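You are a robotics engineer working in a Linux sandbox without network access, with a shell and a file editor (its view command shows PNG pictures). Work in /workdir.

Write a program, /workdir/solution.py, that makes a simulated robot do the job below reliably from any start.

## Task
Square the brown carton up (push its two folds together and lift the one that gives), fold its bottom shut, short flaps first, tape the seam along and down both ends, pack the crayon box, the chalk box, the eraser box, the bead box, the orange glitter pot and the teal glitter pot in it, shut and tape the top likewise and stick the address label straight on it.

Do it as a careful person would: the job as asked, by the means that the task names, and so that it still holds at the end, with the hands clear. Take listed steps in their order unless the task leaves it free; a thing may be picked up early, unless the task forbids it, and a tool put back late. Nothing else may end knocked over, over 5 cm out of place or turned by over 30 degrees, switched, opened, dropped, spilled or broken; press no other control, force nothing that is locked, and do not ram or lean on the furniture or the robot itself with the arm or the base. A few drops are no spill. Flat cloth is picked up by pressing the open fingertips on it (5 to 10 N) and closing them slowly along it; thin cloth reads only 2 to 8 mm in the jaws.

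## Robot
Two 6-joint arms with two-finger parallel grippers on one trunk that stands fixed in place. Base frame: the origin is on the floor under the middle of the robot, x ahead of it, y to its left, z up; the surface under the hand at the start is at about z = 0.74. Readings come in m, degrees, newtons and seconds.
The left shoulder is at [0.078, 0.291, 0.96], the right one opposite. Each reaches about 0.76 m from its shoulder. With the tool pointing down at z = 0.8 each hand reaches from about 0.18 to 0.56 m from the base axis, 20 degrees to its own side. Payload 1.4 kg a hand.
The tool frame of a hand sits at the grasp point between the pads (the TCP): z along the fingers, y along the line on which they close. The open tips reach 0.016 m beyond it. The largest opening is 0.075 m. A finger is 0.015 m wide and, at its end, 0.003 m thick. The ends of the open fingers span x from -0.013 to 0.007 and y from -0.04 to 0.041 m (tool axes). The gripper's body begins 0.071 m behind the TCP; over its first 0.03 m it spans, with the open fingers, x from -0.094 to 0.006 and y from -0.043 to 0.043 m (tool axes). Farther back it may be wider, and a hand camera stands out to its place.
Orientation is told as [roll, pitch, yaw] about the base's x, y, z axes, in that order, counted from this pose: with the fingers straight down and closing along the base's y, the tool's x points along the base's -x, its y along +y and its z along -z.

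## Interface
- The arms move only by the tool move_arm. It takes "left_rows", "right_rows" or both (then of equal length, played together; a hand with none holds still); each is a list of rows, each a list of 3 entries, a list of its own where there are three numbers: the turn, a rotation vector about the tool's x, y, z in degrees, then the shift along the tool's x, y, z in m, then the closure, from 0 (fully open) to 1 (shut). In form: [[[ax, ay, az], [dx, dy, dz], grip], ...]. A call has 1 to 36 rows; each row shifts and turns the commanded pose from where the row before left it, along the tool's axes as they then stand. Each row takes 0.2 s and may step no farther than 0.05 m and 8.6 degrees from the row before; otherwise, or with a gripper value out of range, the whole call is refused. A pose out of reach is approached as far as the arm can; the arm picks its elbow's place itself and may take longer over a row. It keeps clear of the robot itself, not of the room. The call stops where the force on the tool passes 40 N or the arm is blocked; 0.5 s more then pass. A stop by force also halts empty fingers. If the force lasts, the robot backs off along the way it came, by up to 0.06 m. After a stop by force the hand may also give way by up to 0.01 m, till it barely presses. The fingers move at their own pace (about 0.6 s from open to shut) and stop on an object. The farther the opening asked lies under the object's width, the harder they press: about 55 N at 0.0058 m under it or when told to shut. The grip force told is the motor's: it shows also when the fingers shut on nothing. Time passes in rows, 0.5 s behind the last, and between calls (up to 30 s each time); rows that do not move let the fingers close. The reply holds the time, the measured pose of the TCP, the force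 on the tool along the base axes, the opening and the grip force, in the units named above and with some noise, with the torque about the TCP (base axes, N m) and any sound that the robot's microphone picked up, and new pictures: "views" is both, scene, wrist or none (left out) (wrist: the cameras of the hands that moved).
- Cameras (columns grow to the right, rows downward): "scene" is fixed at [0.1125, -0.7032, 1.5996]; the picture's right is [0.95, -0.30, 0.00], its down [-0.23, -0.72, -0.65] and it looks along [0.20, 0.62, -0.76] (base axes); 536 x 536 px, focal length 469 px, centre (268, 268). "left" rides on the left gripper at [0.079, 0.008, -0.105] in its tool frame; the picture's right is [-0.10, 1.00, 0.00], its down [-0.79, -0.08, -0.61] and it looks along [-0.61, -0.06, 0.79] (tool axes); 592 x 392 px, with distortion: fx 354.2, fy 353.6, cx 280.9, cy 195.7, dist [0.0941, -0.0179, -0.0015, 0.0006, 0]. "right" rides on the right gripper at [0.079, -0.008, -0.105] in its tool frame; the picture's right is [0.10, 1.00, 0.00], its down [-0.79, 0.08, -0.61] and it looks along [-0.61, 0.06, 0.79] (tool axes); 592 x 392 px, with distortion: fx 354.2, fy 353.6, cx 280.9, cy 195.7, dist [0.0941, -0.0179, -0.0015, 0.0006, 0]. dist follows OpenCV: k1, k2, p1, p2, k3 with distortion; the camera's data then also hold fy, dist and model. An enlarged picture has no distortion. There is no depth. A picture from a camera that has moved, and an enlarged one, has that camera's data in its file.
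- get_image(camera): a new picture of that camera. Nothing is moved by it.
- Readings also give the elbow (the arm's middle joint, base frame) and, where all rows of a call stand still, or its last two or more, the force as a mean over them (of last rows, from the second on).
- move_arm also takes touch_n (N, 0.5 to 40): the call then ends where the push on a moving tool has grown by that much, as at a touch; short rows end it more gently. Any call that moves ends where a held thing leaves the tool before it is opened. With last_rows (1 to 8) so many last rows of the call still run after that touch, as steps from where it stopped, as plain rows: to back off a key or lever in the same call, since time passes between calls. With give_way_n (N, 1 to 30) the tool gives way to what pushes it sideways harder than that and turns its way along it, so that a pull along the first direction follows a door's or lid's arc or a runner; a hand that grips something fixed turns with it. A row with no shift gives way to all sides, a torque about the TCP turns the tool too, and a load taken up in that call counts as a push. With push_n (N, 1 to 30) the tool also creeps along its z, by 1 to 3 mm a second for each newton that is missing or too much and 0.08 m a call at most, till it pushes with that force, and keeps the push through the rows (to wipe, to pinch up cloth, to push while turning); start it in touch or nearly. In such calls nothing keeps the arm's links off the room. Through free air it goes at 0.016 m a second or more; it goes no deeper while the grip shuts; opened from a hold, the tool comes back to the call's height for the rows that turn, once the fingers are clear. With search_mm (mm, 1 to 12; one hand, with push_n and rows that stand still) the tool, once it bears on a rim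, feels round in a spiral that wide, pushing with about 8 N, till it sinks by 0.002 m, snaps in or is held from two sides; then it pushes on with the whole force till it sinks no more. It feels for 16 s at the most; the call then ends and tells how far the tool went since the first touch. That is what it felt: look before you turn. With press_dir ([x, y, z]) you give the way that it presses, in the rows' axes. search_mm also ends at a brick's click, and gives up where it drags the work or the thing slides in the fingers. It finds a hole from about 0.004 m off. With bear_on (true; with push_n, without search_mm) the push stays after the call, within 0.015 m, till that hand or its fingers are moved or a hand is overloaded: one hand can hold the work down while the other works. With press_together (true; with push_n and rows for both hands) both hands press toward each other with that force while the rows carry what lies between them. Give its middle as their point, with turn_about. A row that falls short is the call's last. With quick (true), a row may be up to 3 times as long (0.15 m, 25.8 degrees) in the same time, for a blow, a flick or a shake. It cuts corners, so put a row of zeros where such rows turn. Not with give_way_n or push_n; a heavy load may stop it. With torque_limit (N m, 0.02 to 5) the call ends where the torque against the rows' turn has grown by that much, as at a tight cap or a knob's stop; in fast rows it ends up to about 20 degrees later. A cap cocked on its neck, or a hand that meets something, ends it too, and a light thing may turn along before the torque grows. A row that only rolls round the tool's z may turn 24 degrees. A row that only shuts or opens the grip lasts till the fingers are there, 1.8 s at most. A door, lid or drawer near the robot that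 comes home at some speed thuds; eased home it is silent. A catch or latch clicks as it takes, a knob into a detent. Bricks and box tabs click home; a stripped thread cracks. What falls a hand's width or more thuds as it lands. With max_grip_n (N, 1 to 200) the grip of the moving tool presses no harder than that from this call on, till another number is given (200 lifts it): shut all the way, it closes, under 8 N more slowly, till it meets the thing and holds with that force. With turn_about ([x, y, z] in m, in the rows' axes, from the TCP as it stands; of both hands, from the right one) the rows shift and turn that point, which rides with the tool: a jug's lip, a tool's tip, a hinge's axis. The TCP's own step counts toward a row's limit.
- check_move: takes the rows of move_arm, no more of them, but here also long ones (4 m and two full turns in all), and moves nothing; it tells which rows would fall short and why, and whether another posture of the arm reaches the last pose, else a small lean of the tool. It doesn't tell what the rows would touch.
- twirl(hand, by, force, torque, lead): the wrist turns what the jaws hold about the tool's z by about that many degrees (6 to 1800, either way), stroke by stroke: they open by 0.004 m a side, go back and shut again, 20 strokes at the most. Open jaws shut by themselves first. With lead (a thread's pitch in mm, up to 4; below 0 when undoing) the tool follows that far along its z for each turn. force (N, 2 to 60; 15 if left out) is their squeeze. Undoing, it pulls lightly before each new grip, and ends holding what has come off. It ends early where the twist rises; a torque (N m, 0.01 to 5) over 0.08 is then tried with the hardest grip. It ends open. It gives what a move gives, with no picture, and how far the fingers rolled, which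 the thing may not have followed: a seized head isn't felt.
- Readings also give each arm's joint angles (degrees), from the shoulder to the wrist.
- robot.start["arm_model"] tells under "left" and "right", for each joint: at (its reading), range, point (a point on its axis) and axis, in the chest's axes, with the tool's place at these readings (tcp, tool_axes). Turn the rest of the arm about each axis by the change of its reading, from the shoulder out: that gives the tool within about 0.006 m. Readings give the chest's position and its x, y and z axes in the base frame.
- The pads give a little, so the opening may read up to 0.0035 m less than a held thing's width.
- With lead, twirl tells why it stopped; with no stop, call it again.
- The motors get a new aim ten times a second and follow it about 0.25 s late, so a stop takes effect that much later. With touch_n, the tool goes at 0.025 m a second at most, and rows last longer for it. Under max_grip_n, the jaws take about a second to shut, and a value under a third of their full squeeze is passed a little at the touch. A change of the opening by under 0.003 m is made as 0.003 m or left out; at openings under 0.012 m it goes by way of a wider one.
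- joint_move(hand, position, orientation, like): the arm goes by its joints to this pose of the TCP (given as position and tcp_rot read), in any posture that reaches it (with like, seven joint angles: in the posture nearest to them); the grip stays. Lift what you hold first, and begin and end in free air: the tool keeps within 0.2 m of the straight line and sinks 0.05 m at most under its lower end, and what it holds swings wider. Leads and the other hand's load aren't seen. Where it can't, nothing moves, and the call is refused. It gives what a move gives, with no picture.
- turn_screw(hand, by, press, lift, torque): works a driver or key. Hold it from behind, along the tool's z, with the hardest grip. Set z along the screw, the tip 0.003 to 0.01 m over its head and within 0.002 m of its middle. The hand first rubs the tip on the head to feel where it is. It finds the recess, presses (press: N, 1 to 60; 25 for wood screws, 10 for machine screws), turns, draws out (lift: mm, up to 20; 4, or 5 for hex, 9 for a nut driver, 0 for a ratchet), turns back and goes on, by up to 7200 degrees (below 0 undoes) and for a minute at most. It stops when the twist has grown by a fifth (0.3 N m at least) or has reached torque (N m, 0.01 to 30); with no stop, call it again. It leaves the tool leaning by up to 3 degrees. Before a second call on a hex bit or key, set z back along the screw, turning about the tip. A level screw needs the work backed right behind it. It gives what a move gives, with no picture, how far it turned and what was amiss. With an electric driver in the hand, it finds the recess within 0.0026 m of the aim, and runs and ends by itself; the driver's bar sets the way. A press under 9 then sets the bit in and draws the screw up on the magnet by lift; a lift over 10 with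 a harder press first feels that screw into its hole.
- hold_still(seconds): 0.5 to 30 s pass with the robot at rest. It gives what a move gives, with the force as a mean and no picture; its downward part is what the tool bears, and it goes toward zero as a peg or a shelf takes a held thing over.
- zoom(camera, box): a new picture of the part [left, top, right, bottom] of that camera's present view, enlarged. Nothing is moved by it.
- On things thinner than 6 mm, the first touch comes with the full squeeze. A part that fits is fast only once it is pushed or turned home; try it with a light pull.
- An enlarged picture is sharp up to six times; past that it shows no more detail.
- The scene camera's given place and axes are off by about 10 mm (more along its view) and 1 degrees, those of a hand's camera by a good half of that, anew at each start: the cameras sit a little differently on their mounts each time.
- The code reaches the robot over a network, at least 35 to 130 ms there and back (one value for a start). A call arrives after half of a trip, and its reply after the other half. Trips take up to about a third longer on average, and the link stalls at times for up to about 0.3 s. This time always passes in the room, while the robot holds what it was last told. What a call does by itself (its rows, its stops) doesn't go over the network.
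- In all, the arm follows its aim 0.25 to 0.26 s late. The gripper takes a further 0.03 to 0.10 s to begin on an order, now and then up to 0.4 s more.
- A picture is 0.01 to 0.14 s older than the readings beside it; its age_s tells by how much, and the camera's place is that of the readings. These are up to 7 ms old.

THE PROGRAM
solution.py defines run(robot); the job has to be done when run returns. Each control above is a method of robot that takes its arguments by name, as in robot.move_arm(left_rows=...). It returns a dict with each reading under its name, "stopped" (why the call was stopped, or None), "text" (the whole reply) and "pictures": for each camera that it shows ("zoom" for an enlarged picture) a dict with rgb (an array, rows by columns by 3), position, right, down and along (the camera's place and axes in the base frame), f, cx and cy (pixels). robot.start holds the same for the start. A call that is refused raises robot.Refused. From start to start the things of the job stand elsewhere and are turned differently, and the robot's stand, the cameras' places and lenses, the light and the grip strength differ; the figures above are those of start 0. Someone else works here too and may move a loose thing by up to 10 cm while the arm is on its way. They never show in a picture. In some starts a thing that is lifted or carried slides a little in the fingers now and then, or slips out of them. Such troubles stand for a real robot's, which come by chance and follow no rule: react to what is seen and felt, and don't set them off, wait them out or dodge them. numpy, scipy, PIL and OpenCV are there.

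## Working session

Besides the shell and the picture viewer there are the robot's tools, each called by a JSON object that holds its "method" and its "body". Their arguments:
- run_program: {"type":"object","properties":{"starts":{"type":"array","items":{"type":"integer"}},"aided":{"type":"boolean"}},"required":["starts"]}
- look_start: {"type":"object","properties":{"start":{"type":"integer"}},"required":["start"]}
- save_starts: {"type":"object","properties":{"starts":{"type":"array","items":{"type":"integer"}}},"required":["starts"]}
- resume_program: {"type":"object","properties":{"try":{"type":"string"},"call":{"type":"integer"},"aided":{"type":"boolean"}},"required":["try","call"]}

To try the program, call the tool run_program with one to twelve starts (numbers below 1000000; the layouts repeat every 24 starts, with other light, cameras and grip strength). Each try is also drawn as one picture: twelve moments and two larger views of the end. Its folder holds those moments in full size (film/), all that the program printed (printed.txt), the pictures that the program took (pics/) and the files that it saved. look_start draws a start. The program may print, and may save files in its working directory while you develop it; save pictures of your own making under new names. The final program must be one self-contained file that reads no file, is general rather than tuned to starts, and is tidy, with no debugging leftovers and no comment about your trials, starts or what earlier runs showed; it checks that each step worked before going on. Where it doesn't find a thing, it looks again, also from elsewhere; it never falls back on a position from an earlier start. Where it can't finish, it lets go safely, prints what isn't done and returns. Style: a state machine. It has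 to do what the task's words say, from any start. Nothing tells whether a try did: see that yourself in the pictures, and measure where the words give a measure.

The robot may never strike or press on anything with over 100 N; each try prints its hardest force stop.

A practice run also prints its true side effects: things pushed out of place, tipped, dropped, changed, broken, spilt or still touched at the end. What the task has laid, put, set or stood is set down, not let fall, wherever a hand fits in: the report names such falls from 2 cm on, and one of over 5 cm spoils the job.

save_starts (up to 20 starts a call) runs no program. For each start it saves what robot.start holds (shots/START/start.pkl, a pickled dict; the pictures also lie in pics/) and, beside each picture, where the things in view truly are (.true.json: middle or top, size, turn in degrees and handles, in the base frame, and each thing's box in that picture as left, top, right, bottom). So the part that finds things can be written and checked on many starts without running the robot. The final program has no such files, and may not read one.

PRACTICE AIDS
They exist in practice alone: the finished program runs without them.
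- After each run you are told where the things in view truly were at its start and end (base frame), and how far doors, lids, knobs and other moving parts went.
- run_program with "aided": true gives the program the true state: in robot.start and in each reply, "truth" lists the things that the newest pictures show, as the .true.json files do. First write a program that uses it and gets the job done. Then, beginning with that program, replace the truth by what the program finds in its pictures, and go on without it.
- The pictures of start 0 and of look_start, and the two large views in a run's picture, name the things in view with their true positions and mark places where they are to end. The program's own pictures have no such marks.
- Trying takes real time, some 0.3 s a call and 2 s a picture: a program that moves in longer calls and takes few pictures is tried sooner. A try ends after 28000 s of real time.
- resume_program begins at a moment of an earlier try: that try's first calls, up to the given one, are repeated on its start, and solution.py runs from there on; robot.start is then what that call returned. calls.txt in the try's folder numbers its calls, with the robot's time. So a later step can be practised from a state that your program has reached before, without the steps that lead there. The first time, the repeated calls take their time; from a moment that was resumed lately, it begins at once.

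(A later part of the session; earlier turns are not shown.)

```bash
cd /workdir; cat src/e_flat.py src/h_job.py dev/devlib.py dev/b.sh dev/e6.py
```

```text
# ---------------------------------------------------------------- the flat carton and the calibration

# The flat carton's frame: x from the fold that stays to the fold that gives, y toward its top flaps.
LOW, HIGH = .007, .0123
FLAT_RIM = strokes([segment for s in (1, -1) for segment in (
    ((-.172, s * .1173, LOW), (-.04, s * .1173, HIGH), (0, s, 0), 10),
    ((-.02, s * .1213, HIGH), (.172, s * .1213, HIGH), (0, s, 0), 12),
    ((-.1763, s * .052, LOW), (-.1763, s * .11, LOW), (-1, 0, 0), 5),
    ((.1763, s * .054, HIGH), (.1763, s * .114, HIGH), (1, 0, 0), 5),
    ((s * .1795, -.036, (LOW, HIGH)[s > 0]), (s * .1795, .036, (LOW, HIGH)[s > 0]), (s, 0, 0), 5))])
FLAT_SLITS = strokes([((x, s * .054, HIGH), (x, s * .11, HIGH), (out, 0, 0), 5)
                      for s in (1, -1) for x, out in ((-.0327, 1), (-.0276, -1))])


def board_on_table(inner, near_inner, near_outer, outer):
    drop = near_inner[..., 0] - near_outer[..., 0]
    return np.where(is_board(inner) & is_table(outer) & (drop > 5), drop, 0)


def board_at_slit(inner, near_inner, near_outer, outer):
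    drop = near_inner[..., 0] - near_outer[..., 0]
    return np.where(is_board(inner) & (near_outer[..., 0] < .75 * inner[..., 0]) & (drop > 12), drop, 0)


def flat_edges(camera, flat, reach, slits=True):
    parts = []
    for (points, along, outward), judge in [(FLAT_RIM, board_on_table), (FLAT_SLITS, board_at_slit)][:1 + slits]:
        found, pixels, normals = find_edges(camera, flat @ points, along @ flat.R.T, outward @ flat.R.T,
                                            reach, judge)
        parts.append((points[found], pixels[found], normals[found]))
    return Edges(*(np.vstack(column) for column in zip(*parts)))


def aligned_on_flat(camera, flat, first_reach=45):
    """The flat carton's edges in a picture whose camera may be off by several degrees."""
    def moved(x):
        return camera.placed(Pose(camera.pose.p + x[:3] * .01, from_rotvec(x[3:] * 4) @ camera.pose.R))

    x = np.zeros(6)
    for reach in (first_reach, first_reach / 2, 12, 6, 3, 3):
        edges = flat_edges(moved(x), flat, reach, slits=reach < 7)
        if len(edges.points) < 20:
            return None
        x = least_squares(lambda x: np.r_[edge_misfit(moved(x), edges, flat), x * reach / 12], x,
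                          loss="soft_l1", f_scale=max(reach / 8, .4)).x
    return edges if np.median(np.abs(edge_misfit(moved(x), edges, flat))) < .7 else None


def spot_flat(camera):
    """Roughly where the flat carton lies in a picture, or None."""
    step = .005
    points = grid((.05, -.55), (.95, .65), step, TABLE + HIGH)
    pixels = camera.project(points)
    colours = camera.sample(pixels, camera.smooth(1.0))
    evidence = (is_board(colours).astype(np.float32) - is_table(colours)) * camera.shows(pixels)
    offsets = grid((-.25, -.25), (.2501, .2501), step, 0)
    scores = []
    for yaw in range(0, 180, 3):
        beyond = (np.abs(offsets @ rot(Z, yaw))[..., :2] - vec(.178, .119)).max(-1)
        shape = np.where(beyond < 0, 1, np.where(beyond < .02, -.6, 0)).astype(np.float32)
        scores.append(cv2.filter2D(evidence, -1, shape / (beyond < 0).sum(), borderType=cv2.BORDER_CONSTANT))
    turn, row, column = np.unravel_index(np.argmax(scores), np.shape(scores))
    if np.max(scores) < .6:
        return None
    return level(*points[row, column, :2], TABLE, 3.0 * turn)


def facing_of_flat(camera, flat):
    """The flat carton's frame, turned round if its slits lie toward the other end; None if unseen."""
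    counts = []
    both = [flat, flat @ level(0, 0, 0, 180)]
    for frame in both:
        edges = aligned_on_flat(camera, frame, 24)
        counts.append(0 if edges is None else int((np.abs(edges.points[:, 0] + .03) < .004).sum()))
    return both[int(np.argmax(counts))] if max(counts) >= min(counts) + 3 else None


def flat_from_edges(cameras, flat):
    """The flat carton's frame as calibrated cameras see it, or None if they don't agree on it."""
    x = np.zeros(3)

    def moved(x):
        return flat @ level(x[0], x[1], 0, x[2] * 300)

    for reach in (25, 12, 5, 3):
        edges = [flat_edges(camera, moved(x), reach, slits=reach < 7) for camera in cameras]
        if sum(len(e.points) for e in edges) < 25:
            return None
        fit = least_squares(lambda x: np.concatenate([edge_misfit(camera, e, moved(x))
                                                      for camera, e in zip(cameras, edges)] + [x * 20]),
                            x, loss="soft_l1", f_scale=max(reach / 8, .5))
        x = fit.x
    return moved(x) if np.median(np.abs(fit.fun)) < 1.5 else None


def calibration_poses(body, hand, flat, count):
    """Reachable poses, as unlike each other as may be, from which the camera sees the carton."""
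    arm, random = body.arms[hand], body.random
    obstacles = [CLUTTER, *body.obstacles.values()]
    poses = []
    for _ in range(3000):
        R = (rot(Z, random.uniform(-150, 150)) @ rot(Y, random.uniform(-80, 30)) @ rot(X, random.uniform(-35, 35))
             @ DOWN @ rot(Z, random.uniform(-180, 180)))
        pose = body.viewpoint(hand, flat @ vec(0, 0, HIGH), random.uniform(.28, .44), R)
        if (R @ arm.mount.R)[2, 2] < -.65 and arm.room(pose) > 10 and pose.p[0] > .24 and len(poses) < 150:
            if body.clearance(hand, arm.angles(pose), obstacles)[0] > .04:
                poses.append(pose)
    q = np.array([arm.angles(pose) for pose in poses]) * vec(1.5, 1, 1, 1, 1, .6)
    chosen = [0]
    while len(chosen) < min(count, len(poses)):
        chosen.append(int(np.linalg.norm(q[:, None] - q[chosen], axis=-1).min(1).argmax()))
    order, at = [], arm.aim * vec(1.5, 1, 1, 1, 1, .6)
    while chosen:
        order.append(min(chosen, key=lambda k: norm(q[k] - at)))
        chosen.remove(order[-1])
        at = q[order[-1]]
    return [poses[k] for k in order]


def fingertips(cameras):
    """The pixels of both open fingertips, from what stays dark in all pictures of a hand's camera."""
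    brightest = cv2.GaussianBlur(np.percentile([c.rgb.max(-1) for c in cameras], 80, axis=0), (0, 0), .6)
    fine = cv2.resize(brightest, None, fx=4, fy=4, interpolation=cv2.INTER_LINEAR) < 115
    labels, _ = ndimage.label(fine)
    rows, columns = np.nonzero(np.isin(labels, labels[-20][fine[-20]]))
    tips = []
    for side in (columns < 4 * cameras[0].c[0], columns > 4 * cameras[0].c[0]):
        if not side.any():
            return None
        top = side & (rows < rows[side].min() + 12)
        tips.append((columns[top].mean(), rows[side].min()))
    return (np.array(tips) + .5) / 4 - .5


Sighting = namedtuple("Sighting", "q camera edges")


def calibrate(body, flat, sightings, scene):
    """Fit the errors of both arms and of the scene camera, and the carton's place, to all edges seen.

    Returns the carton's frame and the usual misfit in pixels."""
    def unpack(x):
        errors = {hand: USUAL_ERRORS + ERROR_SPREAD * x[22 * k:22 * k + 22] for k, hand in enumerate(HANDS)}
        return errors, BASE.turned(from_rotvec(x[47:50]), body.scene.pose.p).shifted(.01 * x[44:47]), \
            flat @ level(.05 * x[50], .05 * x[51], 0, 10 * x[52])

    tips = {hand: fingertips([s.camera for s in seen]) for hand, seen in sightings.items()}

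    def misfits(x):
        errors, scene_error, frame = unpack(x)
        parts = [.5 * edge_misfit(s.camera.placed(scene_error @ s.camera.pose), s.edges, frame) for s in scene]
        for hand, seen in sightings.items():
            mount, e = body.arms[hand].mount, errors[hand]
            eye = Pose(mount.p + e[16:19], from_rotvec(e[19:22]) @ mount.R)
            p, R, _ = true_chain(hand, np.array([s.q for s in seen]), e)
            parts += [edge_misfit(s.camera.placed(Pose(p[k], R[k]) @ eye), s.edges, frame) for k, s in enumerate(seen)]
            if tips[hand] is not None:
                corners = vec((.005, -.0389, .016), (.005, .0389, .016))
                parts.append(np.tile((seen[0].camera.placed(eye).project(corners) - tips[hand]).ravel(), 8))
        return parts

    x = np.zeros(53)
    for scale in (8.0, 1.0):
        x = least_squares(lambda x: np.concatenate([np.arcsinh(m / scale) * scale / 2.5 for m in misfits(x)] + [x]),
                          x, max_nfev=20).x
    errors, body.scene_error, frame = unpack(x)
    for hand in HANDS:
        body.arms[hand].errors = errors[hand]
    return frame, [float(np.median(np.abs(m))) for m in misfits(x)]


# ---------------------------------------------------------------- the job

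class Job:
    """The state machine. Each state does one step, checks it and names the next state."""

    def __init__(self, robot):
        self.body = Body(robot)
        self.flat = None

    def find_carton(self):
        body = self.body
        body.move(left=0.0, right=0.0)
        body.park("left", "right")
        for name in ("scene", "left", "right"):
            if name != "scene":
                R = rot(Z, -25 * SIDE[name]) @ rot(Y, 10) @ DOWN
                body.travel(name, body.viewpoint(name, vec(.45, .05, TABLE), .42, R))
            camera = body.look(name)
            if name != "scene":
                body.park(name)
            flat = spot_flat(camera)
            if flat is not None:
                self.flat = facing_of_flat(body.look(name, flat.p) if name == "scene" else camera, flat)
            if self.flat is not None:
                return "calibrate"
        raise Trouble("the flat carton is not to be seen")

    def calibrate(self):
        body = self.body
        sightings = {}
        for hand, arm in body.arms.items():
            sightings[hand] = []
            for pose in calibration_poses(body, hand, self.flat, 11):
                body.travel(hand, pose)
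                body.wait(.5)
                camera = body.look(hand)
                edges = aligned_on_flat(camera, self.flat)
                if edges is not None:
                    sightings[hand].append(Sighting(arm.q - WIND_UP * arm.strain, camera, edges))
            body.park(hand)
        camera = body.look("scene", self.flat.p)
        edges = aligned_on_flat(camera, self.flat)
        scene = [] if edges is None else [Sighting(None, camera, edges)]
        self.flat, misfits = calibrate(body, self.flat, sightings, scene)
        log("calibrated", {h: len(s) for h, s in sightings.items()}, np.round(misfits, 1), self.flat.p, self.flat.yaw)
        return None

# ======== development harness
import base64, pickle, time, traceback, zlib, inspect
np.set_printoptions(precision=3, suppress=True, linewidth=220)
LOG = open('log.txt', 'w')
def log(*a):
    print(*a, file=LOG, flush=True)
RESUME = None
class Spy:
    def __init__(self, robot, calls=0):
        self._r = robot; self.start = robot.start; self.Refused = robot.Refused; self.calls = calls; self.truth = {}; self.clock = robot.start.get('clock', 0); self.job = None; self.verbose = False; self.last = robot.start
        self.note(robot.start)
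    def note(self, r):
        self.clock = r.get('clock', self.clock)
        for t in r.get('truth') or []:
            self.truth[t['name']] = dict(t, call=self.calls)
        if 'left_position' in r: self.last = r
    def __getattr__(self, name):
        f = getattr(self._r, name)
        def call(**k):
            r = f(**k); self.calls += 1; self.note(r)
            extra = [l for l in r['text'].split('\n') if name not in ('zoom', 'get_image') and not l.startswith(('left_', 'right_', 'chest', 'clock', 'left joints allow', 'right joints allow', 'truth'))]
            if r['stopped'] or extra: log('  #%d t%.0f %s !!' % (self.calls, self.clock, name), r['stopped'] or '', ' ; '.join(extra)[:300])
            return r
        return call
SPY = None
def arms(tag='', hands=HANDS):
    b = SPY.job.body
    log('#%d t%.0f %s' % (SPY.calls, SPY.clock, tag), ' | '.join('%s tip%s e%s r%s s%s w%.1f' % (h[0], b.arms[h].tip, np.round(1000 * (b.arms[h].tip - b.arms[h].aimed @ TIP)).astype(int), np.round(rotvec(b.arms[h].pose.R @ b.arms[h].aimed.R.T)).astype(int), np.round(b.arms[h].strain, 1), 1000*b.arms[h].width) for h in hands))
def carton_truth(tag=''):
    s = ''; T = SPY.truth
    for n, t in sorted(T.items(), key=lambda kv: kv[0].split()[::-1]):
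        if n.startswith('brown carton') and 'now' in t and t['call'] == SPY.calls:
            w = n.split()[2:]; s += ' %s%s:%.0f' % (dict(back='K', front='F', left='L', right='R')[w[0]], w[1][0], t['now'])
    b = T.get('brown carton inside', {}); c = T.get('brown carton', {})
    log('   #%d %s' % (SPY.calls, tag), s, 'in', b.get('top'), b.get('yaw'), ('F %s tilt %s' % (c.get('centre'), c.get('tilt')) if c.get('call') == SPY.calls else ''))
def snap(tag='', at=None, size=.25, cam='scene'):
    c = SPY.job.body.look(cam, at, size) if at is not None else SPY.job.body.look(cam)
    carton_truth(tag); keep(c, tag); return c
def keep(c, tag=''):
    cv2.imwrite('s%04d_%s.jpg' % (SPY.calls, str(tag).replace(' ', '_')), np.clip(c.rgb, 0, 255).astype(np.uint8)[..., ::-1], [1, 92])
def plain(o):
    return o
def checkpoint(state):
    job = SPY.job; r = job.body.robot; job.body.robot = None
    def pack(o):
        if isinstance(o, tuple) and hasattr(o, '_fields'): return ('__nt__', type(o).__name__, [pack(v) for v in o])
        if isinstance(o, dict): return {k: pack(v) for k, v in o.items()}
        if isinstance(o, list): return [pack(v) for v in o]
        if isinstance(o, tuple): return ('__t__', [pack(v) for v in o])
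        if hasattr(o, '__dict__') and type(o).__name__ in globals(): return ('__o__', type(o).__name__, pack(o.__dict__))
        return o
    scene_rgb = job.body.scene.rgb; job.body.scene.rgb = np.zeros(scene_rgb.shape, np.uint8)
    open('ck_%04d_%s.pkl' % (SPY.calls, state), 'wb').write(zlib.compress(pickle.dumps((SPY.calls, state, pack(job), SPY.truth))))
    job.body.robot = r
    log('== %s #%d t%.0f wall %.0f' % (state, SPY.calls, SPY.clock, time.time() - T0))
def unpack_state(o):
    if isinstance(o, dict): return {k: unpack_state(v) for k, v in o.items()}
    if isinstance(o, list): return [unpack_state(v) for v in o]
    if isinstance(o, tuple):
        if o[0] == '__nt__': return globals()[o[1]](*unpack_state(o[2]))
        if o[0] == '__t__': return tuple(unpack_state(o[1]))
        x = object.__new__(globals()[o[1]]); x.__dict__.update(unpack_state(o[2])); return x
    return o
def begin(robot):
    global SPY, T0
    T0 = time.time()
    if RESUME:
        calls, state, packed, truth = pickle.loads(zlib.decompress(base64.b64decode(RESUME)))
        SPY = Spy(robot, calls); job = unpack_state(packed); job.body.robot = SPY; SPY.truth = {**truth, **SPY.truth}
        if 'left_position' in robot.start: job.body.read(robot.start)
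    else:
        SPY = Spy(robot); job = Job(SPY); state = 'find_carton'
    SPY.job = job
    return job, state
def drive(job, state, until=()):
    while state and state not in until:
        checkpoint(state)
        state = getattr(job, state)()
    return state
def run(robot):
    job, state = begin(robot)
    try:
        experiment(job, job.body, state)
    except Exception:
        log(traceback.format_exc()); print('failed:', traceback.format_exc()[-300:])
    log('end #%d t%.0f wall %.0f' % (SPY.calls, SPY.clock, time.time() - T0))
#!/bin/bash
# usage: dev/b.sh experiment.py [checkpoint.pkl] ; builds solution.py with the dev harness
cd /workdir; cat src/*.py > tmp/lib.py; cat src/*.py dev/devlib.py "$1" > solution.py
if [ -n "$2" ]; then echo "RESUME = '$(base64 -w0 $2)'" >> solution.py; echo "resume: $2"; fi
python3 -m py_compile solution.py
def experiment(job, body, state):
    F=job.flat
    RL=F.R@rot(Z,90)@rot(X,-30)@DOWN; RR=F.R@rot(Z,90)@rot(X,30)@DOWN
    def L(u,z): return tip_at(F@vec(u,0,z),RL)
    def Rr(u,z): return tip_at(F@vec(u,0,z),RR)
    body.travel('left',L(-.2,.12),1); body.travel('right',Rr(.2,.12),1)
    body.move(L(-.197,.015),Rr(.197,.015)); body.settle('left','right')
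    body.move(L(-.197,0),Rr(.197,0),speed=.04); arms('down')
    body.move(L(-.183,0),Rr(.183,0),speed=.03); arms('at'); snap('at')
    body.move(L(-.177,0),Rr(.175,0),speed=.03); arms('push'); snap('push')
    for th in [3,6,10,15,25,40,60,80,95,110,125]:
        rr=.143 if th<30 else .135
        body.move(right=Rr(.03+rr*cos(th),rr*sin(th)),speed=.04); arms(th); snap(th,F.p+.05*Z,.3)
    body.move(right=Rr(.11,.13),speed=.06); snap('released',F.p+.05*Z,.3)
    for i in range(3):
        body.wait(5); snap('wait')
```

View /workdir/start0/pics/000_scene.png

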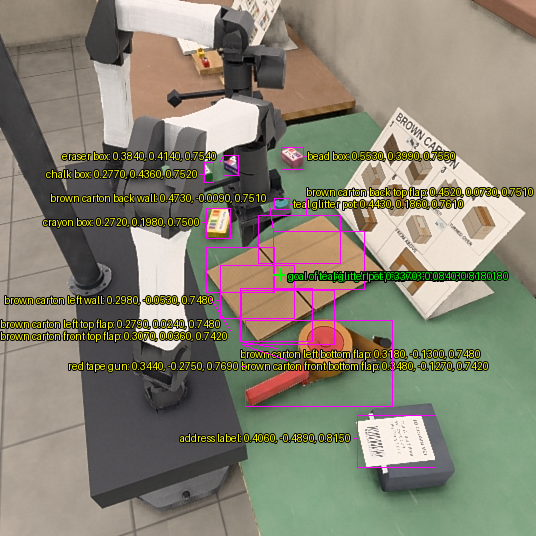

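```bash
cd /workdir; ls; ls tmp runs runs/009_start12 | head -120; cat shots/12/pics/000_scene.true.json 2>/dev/null | head -c 6000 || ls shots/12
```

```text
__pycache__
dev
old
pics
runs
shots
solution.py
src
start0
tmp
runs:
003_start12
004_start12
005_start12
006_start12
007_start12
007_start14
007_start20
008_start12
009_start12

runs/009_start12:
calls.txt
film
film.png
log.txt
pics
printed.txt
s0083_at.jpg
s0085_push.jpg
s0087_3.jpg
s0089_6.jpg
s0091_10.jpg
s0093_15.jpg
s0095_25.jpg
s0097_40.jpg
s0099_60.jpg
s0101_80.jpg
s0103_95.jpg
s0105_110.jpg
s0107_125.jpg
s0109_released.jpg
s0111_wait.jpg
s0113_wait.jpg
s0115_wait.jpg
solution.py

tmp:
lib.py
scenes0.png
scenes1.png
scenes2.png
scenes3.png
z.png
{"time_s": 0.0, "things": [{"name": "brown carton", "centre": [0.397, 0.204, 0.742], "size": [0.21, 0.091, 0.004], "yaw": -90.0, "tilt": 0, "foot_top_z": [0.74, 0.743]}, {"name": "crayon box", "centre": [0.587, 0.189, 0.75], "size": [0.092, 0.052, 0.02], "yaw": 38.0, "tilt": 0, "foot_top_z": [0.74, 0.76], "box": [239, 209, 278, 249]}, {"name": "brown carton inside", "top": [0.357, 0.204, 0.818], "size": [0.198, 0.138], "yaw": -90.0}, {"name": "chalk box", "centre": [0.353, 0.5, 0.752], "size": [0.084, 0.044, 0.024], "yaw": 122.0, "tilt": 0, "foot_top_z": [0.74, 0.764], "box": [107, 304, 149, 339]}, {"name": "eraser box", "centre": [0.683, 0.383, 0.754], "size": [0.07, 0.045, 0.028], "yaw": 34.0, "tilt": 0, "foot_top_z": [0.74, 0.768], "box": [168, 180, 199, 212]}, {"name": "bead box", "centre": [0.46, 0.548, 0.755], "size": [0.06, 0.04, 0.03], "yaw": -141.0, "tilt": 0, "foot_top_z": [0.74, 0.77], "box": [97, 263, 127, 294]}, {"name": "orange glitter pot", "centre": [0.454, 0.361, 0.761], "size": [0.038, 0.038, 0.042], "yaw": 73.0, "tilt": 0, "foot_top_z": [0.74, 0.782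], "box": [178, 269, 196, 288]}, {"name": "teal glitter pot", "centre": [0.462, 0.461, 0.761], "size": [0.038, 0.038, 0.042], "yaw": 142.0, "tilt": 0, "foot_top_z": [0.74, 0.782], "box": [137, 266, 156, 286]}, {"name": "address label", "centre": [0.425, -0.325, 0.815], "size": [0.076, 0.114, 0.0], "yaw": -90.0, "tilt": 0, "foot_top_z": [0.814, 0.816], "box": [463, 254, 504, 302]}, {"name": "brown carton back bottom flap", "centre": [0.314, 0.054, 0.751], "handles": [[0.284, 0.02, 0.751]], "moves": "turns", "axis": [0.01, -1.0, 0.0], "pivot": [0.352, 0.054, 0.751], "now": 0.0, "shut_open": [90.0, 0.0], "box": [273, 318, 362, 352]}, {"name": "brown carton back wall", "centre": [0.398, 0.054, 0.751], "moves": "turns", "axis": [-1.0, -0.01, 0.0], "pivot": [0.399, -0.051, 0.749], "now": 178.0, "shut_open": [90.0, 0.0], "box": [270, 282, 334, 320]}, {"name": "brown carton front bottom flap", "centre": [0.313, 0.204, 0.742], "handles": [[0.283, 0.237, 0.742]], "moves": "turns", "axis": [-0.01, 1.0, 0.0], "pivot": [0.351, 0.204, 0.742], "now": 0.0, "shut_open": [90.0, 0.0], "box": [210, 320, 297, 354]}, {"name": "brown carton back top flap", "centre": [0.482, 0.055, 0.751], "handles": [[0.511, 0.055, 0.751]], "moves": "turns", "axis": [-0.01, 1.0, 0.0], "pivot": [0.443, 0.055, 0.751], "now": 0.0, "shut_open": [90.0, 0.0], "box": [271, 251, 354, 283]}, {"name": "brown carton left bottom flap", "centre": [0.317, 0.234, 0.748], "handles": [[0.287, 0.21, 0.749]], "moves": "turns", "axis": [0.01, -1.0, 0.03], "pivot": [0.355, 0.234, 0.748], "now": 0.0, "shut_open": [90.0, 0.0], "box": [210, 318, 271, 352]}, {"name": "brown carton left wall", "centre": [0.397, 0.234, 0.748], "moves": "turns", "axis": [-1.0, -0.01, 0.0], "pivot": [0.397, 0.159, 0.749], "now": 2.0, "shut_open": [90.0, 0.0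], "box": [208, 284, 272, 321]}, {"name": "red tape gun", "centre": [0.464, -0.186, 0.769], "size": [0.307, 0.125, 0.058], "yaw": 2.0, "tilt": 0, "foot_top_z": [0.74, 0.798], "handles": [[0.371, -0.207, 0.769]], "box": [386, 206, 434, 333]}]}
```

```bash
cd /workdir; cat > dev/e7.py <<'EOF'
def experiment(job, body, state):
    F=job.flat
    RL=F.R@rot(Z,90)@rot(X,-8)@DOWN; RR=F.R@rot(Z,90)@rot(X,30)@DOWN
    def L(u,z): return tip_at(F@vec(u,0,z),RL)
    def Rr(u,z): return tip_at(F@vec(u,0,z),RR)
    body.travel('left',L(-.2,.12),1); body.travel('right',Rr(.2,.12),1)
    body.move(L(-.197,.015),Rr(.197,.015)); body.settle('left','right')
    body.move(L(-.197,-.001),Rr(.197,0),speed=.04); arms('down')
    body.move(L(-.183,-.001),Rr(.183,0),speed=.03); arms('at'); snap('at')
    body.move(L(-.175,-.001),Rr(.170,0),speed=.03); arms('push'); snap('push')
    for th in [3,6,10,15,25,40,60,75]:
        rr=.138 if th<30 else .135
        body.move(right=Rr(.03+rr*cos(th),rr*sin(th)),speed=.04); arms(th); snap(th,F.p+.05*Z,.3)
    checkpoint('mid')
    body.move(right=Rr(.14,.13),speed=.06); snap('released',F.p+.05*Z,.3)
    for i in range(3):
        body.wait(5); snap('wait')
EOF
dev/b.sh dev/e7.py runs/008_start12/ck_0074_square.pkl
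```

```text
resume: runs/008_start12/ck_0074_square.pkl
```

{"method": "resume_program", "body": {"try": "008_start12", "call": 74, "aided": true}}

```text
start 12: the program ran to its end; ended at 153 s after 34 calls; force stops 0; side effects: mailing left is still touched; picture: runs/010_start12/film.png
truly, at the start (base frame, m): brown carton middle [0.397, 0.204, 0.742], turned -90.0 degrees; crayon box middle [0.587, 0.189, 0.75], turned 38.0 degrees; brown carton inside top [0.357, 0.204, 0.818], turned -90.0 degrees; chalk box middle [0.353, 0.5, 0.752], turned 122.0 degrees; eraser box middle [0.683, 0.383, 0.754], turned 34.0 degrees; bead box middle [0.46, 0.548, 0.755], turned -141.0 degrees; orange glitter pot middle [0.454, 0.361, 0.761], turned 73.0 degrees; teal glitter pot middle [0.462, 0.461, 0.761], turned 142.0 degrees; address label middle [0.425, -0.325, 0.815], turned -90.0 degrees; brown carton back bottom flap middle [0.314, 0.054, 0.751], turned to 0.0 degrees (shut 90.0, open 0.0); brown carton back wall middle [0.398, 0.054, 0.751], turned to 178.0 degrees (shut 90.0, open 0.0); brown carton front bottom flap middle [0.313, 0.204, 0.742], turned to 0.0 degrees (shut 90.0, open 0.0); brown carton back top flap middle [0.482, 0.055, 0.751], turned to 0.0 degrees (shut 90.0, open 0.0); brown carton left bottom flap middle [0.317, 0.234, 0.748], turned to 0.0 degrees (shut 90.0, open 0.0); brown carton left wall middle [0.397, 0.234, 0.748], turned to 2.0 degrees (shut 90.0, open 0.0); red tape gun middle [0.464, -0.186, 0.769], turned 2.0 degrees
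truly, at the end (base frame, m): crayon box middle [0.587, 0.189, 0.75], turned 38.0 degrees; brown carton inside top [0.358, 0.212, 0.818], turned -90.0 degrees; chalk box middle [0.353, 0.5, 0.752], turned 122.0 degrees; eraser box middle [0.683, 0.383, 0.754], turned 34.0 degrees; bead box middle [0.46, 0.548, 0.755], turned -141.0 degrees; orange glitter pot middle [0.454, 0.361, 0.761], turned 73.0 degrees; teal glitter pot middle [0.462, 0.461, 0.761], turned 142.0 degrees; address label middle [0.425, -0.325, 0.815], turned -90.0 degrees; brown carton left wall middle [0.398, 0.242, 0.748], turned to 2.0 degrees (shut 90.0, open 0.0); brown carton left bottom flap middle [0.318, 0.242, 0.748], turned to 0.0 degrees (shut 90.0, open 0.0); brown carton left top flap middle [0.478, 0.241, 0.748], turned to 0.0 degrees (shut 90.0, open 0.0); brown carton front bottom flap middle [0.314, 0.212, 0.742], turned to 0.0 degrees (shut 90.0, open 0.0); brown carton right wall middle [0.397, 0.031, 0.744], turned to 2.0 degrees (shut 90.0, open 0.0); brown carton front top flap middle [0.481, 0.211, 0.742], turned to 0.0 degrees (shut 90.0, open 0.0); brown carton back wall middle [0.397, 0.062, 0.751], turned to 178.0 degrees (shut 90.0, open 0.0); brown carton right top flap middle [0.477, 0.031, 0.744], turned to -0.0 degrees (shut 90.0, open 0.0)
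truly, parts that move: brown carton back bottom flap turns from 90 (shut) to 0 (open) degrees: 0 at the start, 0 to 0 on the way, 0 at the end; brown carton back wall turns from 90 (shut) to 0 (open) degrees: 178 at the start, 178 to 178 on the way, 178 at the end; brown carton front bottom flap turns from 90 (shut) to 0 (open) degrees: 0 at the start, 0 to 0 on the way, 0 at the end; brown carton back top flap turns from 90 (shut) to 0 (open) degrees: 0 at the start, 0 to 0 on the way, 0 at the end; brown carton left bottom flap turns from 90 (shut) to 0 (open) degrees: 0 at the start, 0 to 0 on the way, 0 at the end; brown carton left wall turns from 90 (shut) to 0 (open) degrees: 2 at the start, 2 to 2 on the way, 2 at the end; brown carton left top flap turns from 90 (shut) to 0 (open) degrees: 0 at the start, 0 to 0 on the way, 0 at the end; brown carton front top flap turns from 90 (shut) to 0 (open) degrees: 0 at the start, 0 to 0 on the way, 0 at the end
```

```bash
cd /workdir; cd runs/010_start12; cat log.txt; python3 ../../dev/mont.py ../../tmp/m.png 3 0.8 s*push.jpg s*_3.jpg s*_10.jpg s*_25.jpg s*_60.jpg s*released.jpg
```

```text
#80 t119 down l tip[0.392 0.325 0.74 ] e[-1  0  1] r[0 0 0] s[ 0.2  1.3  1.1 -2.  -0.8  0.6] w0.0 | r tip[ 0.4   -0.067  0.745] e[5 3 5] r[ 0 -1  0] s[ 0.1  1.9  0.4 -1.1 -0.8  0.6] w0.0
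#81 t120 at l tip[0.392 0.325 0.74 ] e[-1 14  1] r[1 1 0] s[ 1.6 -0.1  1.7 -2.5 -2.1  1.7] w0.0 | r tip[ 0.398 -0.056  0.742] e[4 0 2] r[ 1 -1 -1] s[ 0.6  1.9 -1.2 -0.1  0.9  0.6] w0.0
   #82 at  Kb:0 Fb:0 Lb:0 Kt:0 Lt:0 Kw:178 Lw:2 in [0.357, 0.204, 0.818] -90.0 F [0.397, 0.204, 0.742] tilt 0
#83 t122 push l tip[0.393 0.323 0.74 ] e[-1 20  1] r[3 0 0] s[ 1.5 -0.4  1.5 -2.2 -3.7  1.8] w0.0 | r tip[ 0.398 -0.046  0.741] e[ 4 -3  2] r[ 0  0 -1] s[ 0.8  1.8 -1.1 -0.5  0.9  0.7] w0.0
   #84 push  Kb:0 Fb:0 Lb:0 Kt:0 Lt:0 Kw:178 Lw:2 in [0.357, 0.209, 0.818] -90.0 F [0.397, 0.21, 0.742] tilt 0
#85 t123 3 l tip[0.393 0.322 0.74 ] e[-1 19  1] r[3 0 1] s[ 1.5 -0.4  1.4 -2.2 -3.7  1.4] w0.0 | r tip[ 0.393 -0.043  0.741] e[-1 -3 -6] r[0 0 0] s[ 0.5 -1.6 -1.4  1.7  0.9  0.7] w0.0
   #86 3  Kb:0 Fb:0 Lb:0 Kt:0 Ft:0 Lt:0 Kw:178 Lw:2 in [0.358, 0.213, 0.818] -90.0 
#87 t124 6 l tip[0.393 0.322 0.74 ] e[-1 19  1] r[3 0 1] s[ 1.5 -0.4  1.4 -2.2 -3.7  1.4] w0.0 | r tip[ 0.39  -0.044  0.745] e[-4 -4 -9] r[0 1 0] s[ 0.4 -2.  -1.4  1.4  0.9  0.6] w0.0
   #88 6  Kb:0 Fb:0 Lb:0 Kt:0 Ft:0 Lt:0 Kw:178 Lw:2 in [0.358, 0.213, 0.818] -90.0 
#89 t125 10 l tip[0.393 0.322 0.74 ] e[-1 19  1] r[3 0 1] s[ 1.4 -0.3  1.3 -2.  -3.7  1.4] w0.0 | r tip[ 0.391 -0.042  0.756] e[-3 -4 -8] r[0 1 0] s[ 0.5 -2.  -1.3  1.5  0.9  0.7] w0.0
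   #90 10  Kb:0 Fb:0 Lb:0 Kt:0 Ft:0 Lt:0 Kw:178 Lw:2 in [0.358, 0.213, 0.818] -90.0 
#91 t126 15 l tip[0.393 0.321 0.74 ] e[-1 19  1] r[3 0 1] s[ 1.4 -0.3  1.3 -2.  -3.7  1.3] w0.0 | r tip[ 0.392 -0.039  0.767] e[-2 -3 -8] r[0 1 0] s[ 0.5 -2.  -1.3  1.6  0.9  0.7] w0.0
   #92 15  Kb:0 Fb:0 Lb:0 Kt:0 Ft:0 Lt:0 Kw:178 Lw:2 in [0.358, 0.213, 0.818] -90.0 
#93 t128 25 l tip[0.393 0.321 0.74 ] e[-1 18  1] r[3 0 1] s[ 1.3 -0.3  1.3 -2.  -3.7  1.3] w0.0 | r tip[ 0.391 -0.03   0.791] e[-3 -2 -8] r[0 1 0] s[ 0.4 -1.8 -1.4  1.4  1.1  0.7] w0.0
   #94 25  Kb:0 Fb:0 Lb:0 Kt:0 Ft:0 Lt:0 Kw:178 Lw:2 in [0.358, 0.213, 0.818] -90.0 
#95 t129 40 l tip[0.393 0.32  0.74 ] e[-1 18  1] r[3 0 1] s[ 1.3 -0.3  1.3 -2.  -3.6  1.3] w0.0 | r tip[ 0.392 -0.008  0.818] e[-2 -2 -9] r[0 1 0] s[ 0.3 -1.9 -1.5  1.6  0.9  0.6] w0.0
   #96 40  Kb:0 Fb:0 Lb:0 Kt:0 Ft:0 Lt:0 Kw:178 Lw:2 in [0.358, 0.213, 0.818] -90.0 
#97 t131 60 l tip[0.393 0.32  0.74 ] e[-1 17  1] r[3 0 1] s[ 1.3 -0.3  1.2 -2.  -3.6  1.3] w0.0 | r tip[0.394 0.028 0.854] e[ 0 -2 -3] r[0 0 0] s[ 0.5  0.8 -1.4  1.4  1.1  0.8] w0.0
   #98 60  Kb:0 Fb:0 Lb:0 Kt:0 Ft:0 Lt:0 Kw:178 Lw:2 in [0.358, 0.213, 0.818] -90.0 
#99 t133 75 l tip[0.393 0.32  0.74 ] e[-1 17  1] r[3 0 1] s[ 1.2 -0.2  1.1 -1.8 -3.6  1.2] w0.0 | r tip[0.394 0.061 0.874] e[ 0 -1  3] r[0 0 0] s[ 0.3  1.9 -1.7  1.6  0.8  0.5] w0.0
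   #100 75  Kb:0 Fb:0 Lb:0 Kt:0 Ft:0 Lt:0 Kw:178 Lw:2 in [0.358, 0.213, 0.818] -90.0 
== mid #100 t133 wall 25
   #102 released  Kb:0 Fb:0 Lb:0 Kt:0 Ft:0 Lt:0 Kw:178 Lw:2 in [0.358, 0.213, 0.818] -90.0 
   #104 wait  Kb:0 Fb:0 Lb:0 Kt:0 Ft:0 Lt:0 Kw:178 Lw:2 in [0.358, 0.213, 0.818] -90.0 
   #106 wait  Kb:0 Fb:0 Lb:0 Kt:0 Ft:0 Lt:0 Kw:178 Lw:2 in [0.358, 0.212, 0.818] -90.0 
   #108 wait  Kb:0 Fb:0 Lb:0 Kt:0 Ft:0 Lt:0 Kw:178 Lw:2 in [0.358, 0.212, 0.818] -90.0 
end #108 t153 wall 50
```

View /workdir/tmp/m.png

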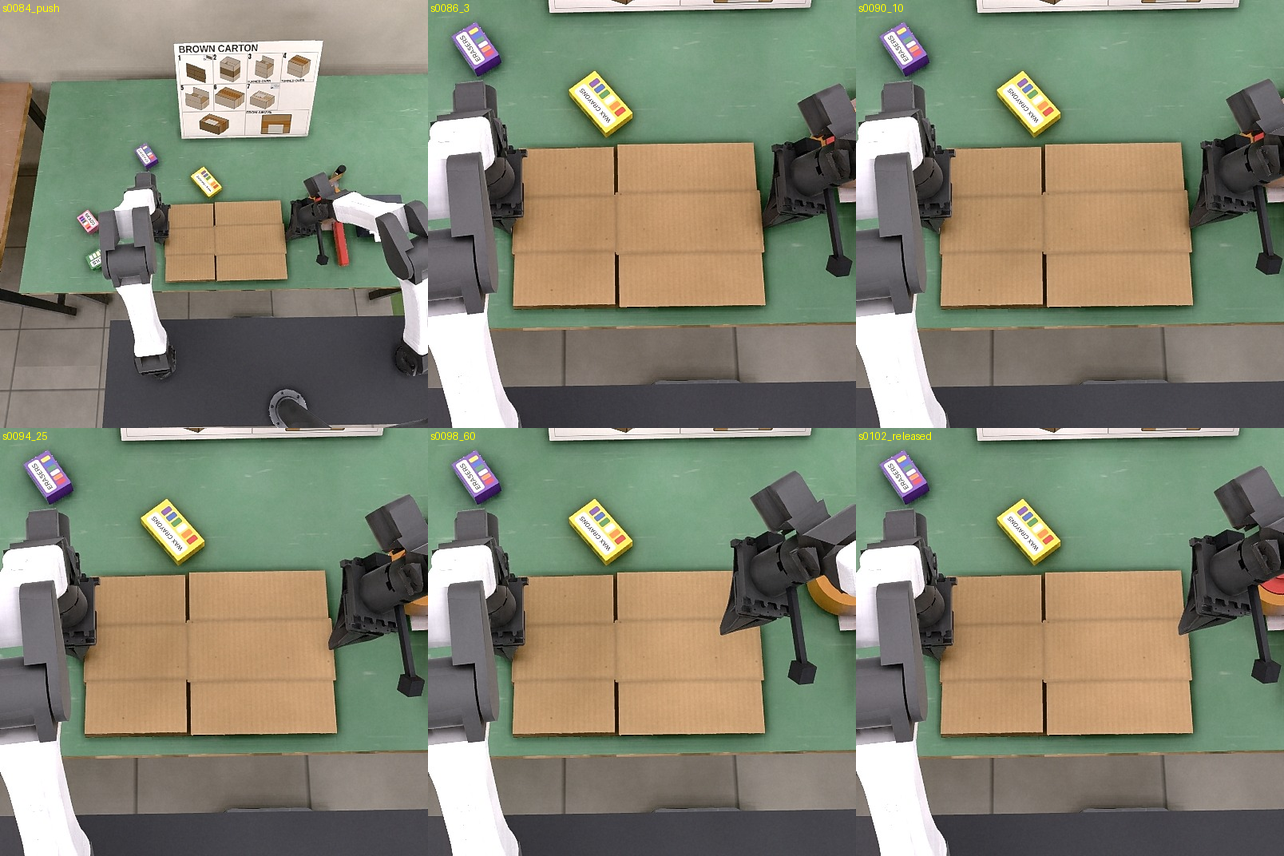

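```bash
cd /workdir; tail -c 1200 runs/010_start12/calls.txt; cat > dev/e8.py <<'EOF'
def experiment(job, body, state):
    F=job.flat; rec=[]
    def note(tag):
        r=SPY.hold_still(seconds=.5); body.read(r)
        for h in HANDS:
            a=body.arms[h]; rec.append((h,a.q.copy(),a.strain.copy(),r[h+'_wrist_force'],r[h+'_ft_torque'],r[h+'_joint angles']))
        log(tag, r['left_wrist_force'], r['right_wrist_force']); arms(tag)
    RL=F.R@rot(Z,90)@rot(X,-8)@DOWN; RR=F.R@rot(Z,90)@rot(X,30)@DOWN
    def L(u,z): return tip_at(F@vec(u,0,z),RL)
    def Rr(u,z): return tip_at(F@vec(u,0,z),RR)
    body.travel('left',L(-.2,.12),1); body.travel('right',Rr(.2,.12),1); note('up')
    body.move(L(-.192,.015),Rr(.197,.015)); body.settle('left','right'); note('near')
    body.move(L(-.192,.002),Rr(.197,.002),speed=.04); note('down')
    body.move(L(-.184,.002),Rr(.183,.002),speed=.03); note('at')
    body.move(L(-.165,.002),Rr(.16,.002),speed=.03); note('push'); snap('push',F.p+.05*Z,.3)
    for th in [3,6,10,15,25,40,60,75]:
        rr=.128 if th<30 else .135
        body.move(L(-.165 if th<20 else -.18,.002),Rr(.03+rr*cos(th),rr*sin(th)+.004),speed=.04); note(th); snap(th,F.p+.05*Z,.3)
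    checkpoint('mid')
    body.move(right=Rr(.14,.13),speed=.06); snap('released',F.p+.05*Z,.3)
    for i in range(2):
        body.wait(5); snap('wait')
    pickle.dump(rec,open('rec.pkl','wb'))
EOF
dev/b.sh dev/e8.py runs/008_start12/ck_0074_square.pkl
```

```text
.8 s get_image
49 73.9 s move_arm
50 75.0 s hold_still
51 75.2 s get_image
52 77.0 s move_arm
53 78.2 s hold_still
54 78.3 s get_image
55 80.8 s move_arm
56 81.9 s hold_still
57 82.0 s get_image
58 85.7 s move_arm
59 86.8 s hold_still
60 87.0 s get_image
61 89.3 s move_arm
62 90.4 s hold_still
63 90.5 s get_image
64 96.1 s move_arm
65 97.2 s hold_still
66 97.3 s get_image
67 99.0 s move_arm
68 100.2 s hold_still
69 100.3 s get_image
70 102.8 s move_arm
71 103.9 s hold_still
72 104.0 s get_image
73 107.9 s move_arm
74 108.0 s zoom
75 110.3 s move_arm
76 114.0 s move_arm
77 115.6 s move_arm
78 116.6 s move_arm
79 117.7 s move_arm
80 118.7 s move_arm
81 120.2 s move_arm
82 120.4 s get_image
83 121.6 s move_arm
84 121.8 s get_image
85 122.6 s move_arm
86 122.7 s zoom
87 123.6 s move_arm
88 123.7 s zoom
89 124.8 s move_arm
90 124.9 s zoom
91 125.9 s move_arm
92 126.1 s zoom
93 127.5 s move_arm
94 127.6 s zoom
95 129.3 s move_arm
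96 129.4 s zoom
97 131.4 s move_arm
98 131.5 s zoom
99 133.2 s move_arm
100 133.3 s zoom
101 135.4 s move_arm
102 135.5 s zoom
103 141.1 s hold_still
104 141.2 s get_image
105 146.9 s hold_still
106 147.0 s get_image
107 152.6 s hold_still
108 152.7 s get_image
resume: runs/008_start12/ck_0074_square.pkl
```

{"method": "resume_program", "body": {"try": "008_start12", "call": 74, "aided": true}}

```text
start 12: the program ran to its end; ended at 162 s after 45 calls; force stops 0; side effects: mailing right is still touched; mailing left is still touched; picture: runs/011_start12/film.png
truly, at the start (base frame, m): brown carton middle [0.397, 0.204, 0.742], turned -90.0 degrees; crayon box middle [0.587, 0.189, 0.75], turned 38.0 degrees; brown carton inside top [0.357, 0.204, 0.818], turned -90.0 degrees; chalk box middle [0.353, 0.5, 0.752], turned 122.0 degrees; eraser box middle [0.683, 0.383, 0.754], turned 34.0 degrees; bead box middle [0.46, 0.548, 0.755], turned -141.0 degrees; orange glitter pot middle [0.454, 0.361, 0.761], turned 73.0 degrees; teal glitter pot middle [0.462, 0.461, 0.761], turned 142.0 degrees; address label middle [0.425, -0.325, 0.815], turned -90.0 degrees; brown carton back bottom flap middle [0.314, 0.054, 0.751], turned to 0.0 degrees (shut 90.0, open 0.0); brown carton back wall middle [0.398, 0.054, 0.751], turned to 178.0 degrees (shut 90.0, open 0.0); brown carton front bottom flap middle [0.313, 0.204, 0.742], turned to 0.0 degrees (shut 90.0, open 0.0); brown carton back top flap middle [0.482, 0.055, 0.751], turned to 0.0 degrees (shut 90.0, open 0.0); brown carton left bottom flap middle [0.317, 0.234, 0.748], turned to 0.0 degrees (shut 90.0, open 0.0); brown carton left wall middle [0.397, 0.234, 0.748], turned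 to 2.0 degrees (shut 90.0, open 0.0); red tape gun middle [0.464, -0.186, 0.769], turned 2.0 degrees
truly, at the end (base frame, m): crayon box middle [0.587, 0.189, 0.75], turned 38.0 degrees; brown carton inside top [0.36, 0.248, 0.849], turned -91.0 degrees; chalk box middle [0.353, 0.5, 0.752], turned 122.0 degrees; eraser box middle [0.683, 0.383, 0.754], turned 34.0 degrees; bead box middle [0.46, 0.548, 0.755], turned -141.0 degrees; orange glitter pot middle [0.454, 0.367, 0.761], turned 74.0 degrees; teal glitter pot middle [0.462, 0.461, 0.761], turned 142.0 degrees; address label middle [0.425, -0.325, 0.815], turned -90.0 degrees; brown carton left wall middle [0.4, 0.252, 0.773], turned to 2.0 degrees (shut 90.0, open 0.0); brown carton right wall middle [0.396, 0.052, 0.838], turned to 2.0 degrees (shut 90.0, open 0.0); brown carton left bottom flap middle [0.32, 0.254, 0.772], turned to 0.0 degrees (shut 90.0, open 0.0); brown carton left top flap middle [0.48, 0.251, 0.774], turned to 0.0 degrees (shut 90.0, open 0.0); brown carton back wall middle [0.396, 0.083, 0.834], turned to 178.0 degrees (shut 90.0, open 0.0); brown carton right bottom flap middle [0.316, 0.054, 0.837], turned to -0.0 degrees (shut 90.0, open 0.0); brown carton right top flap middle [0.476, 0.051, 0.839], turned to -0.0 degrees (shut 90.0, open 0.0); brown carton front bottom flap middle [0.316, 0.223, 0.776], turned to -0.0 degrees (shut 90.0, open 0.0)
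truly, parts that move: brown carton back bottom flap turns from 90 (shut) to 0 (open) degrees: 0 at the start, 0 to 0 on the way, 0 at the end; brown carton back wall turns from 90 (shut) to 0 (open) degrees: 178 at the start, 178 to 178 on the way, 178 at the end; brown carton front bottom flap turns from 90 (shut) to 0 (open) degrees: 0 at the start, 0 to 0 on the way, -0 at the end; brown carton back top flap turns from 90 (shut) to 0 (open) degrees: 0 at the start, 0 to 0 on the way, 0 at the end; brown carton left bottom flap turns from 90 (shut) to 0 (open) degrees: 0 at the start, 0 to 0 on the way, 0 at the end; brown carton left wall turns from 90 (shut) to 0 (open) degrees: 2 at the start, 2 to 2 on the way, 2 at the end; brown carton left top flap turns from 90 (shut) to 0 (open) degrees: 0 at the start, 0 to 0 on the way, 0 at the end; brown carton front top flap turns from 90 (shut) to 0 (open) degrees: 0 at the start, 0 to 0 on the way, 0 at the end
```

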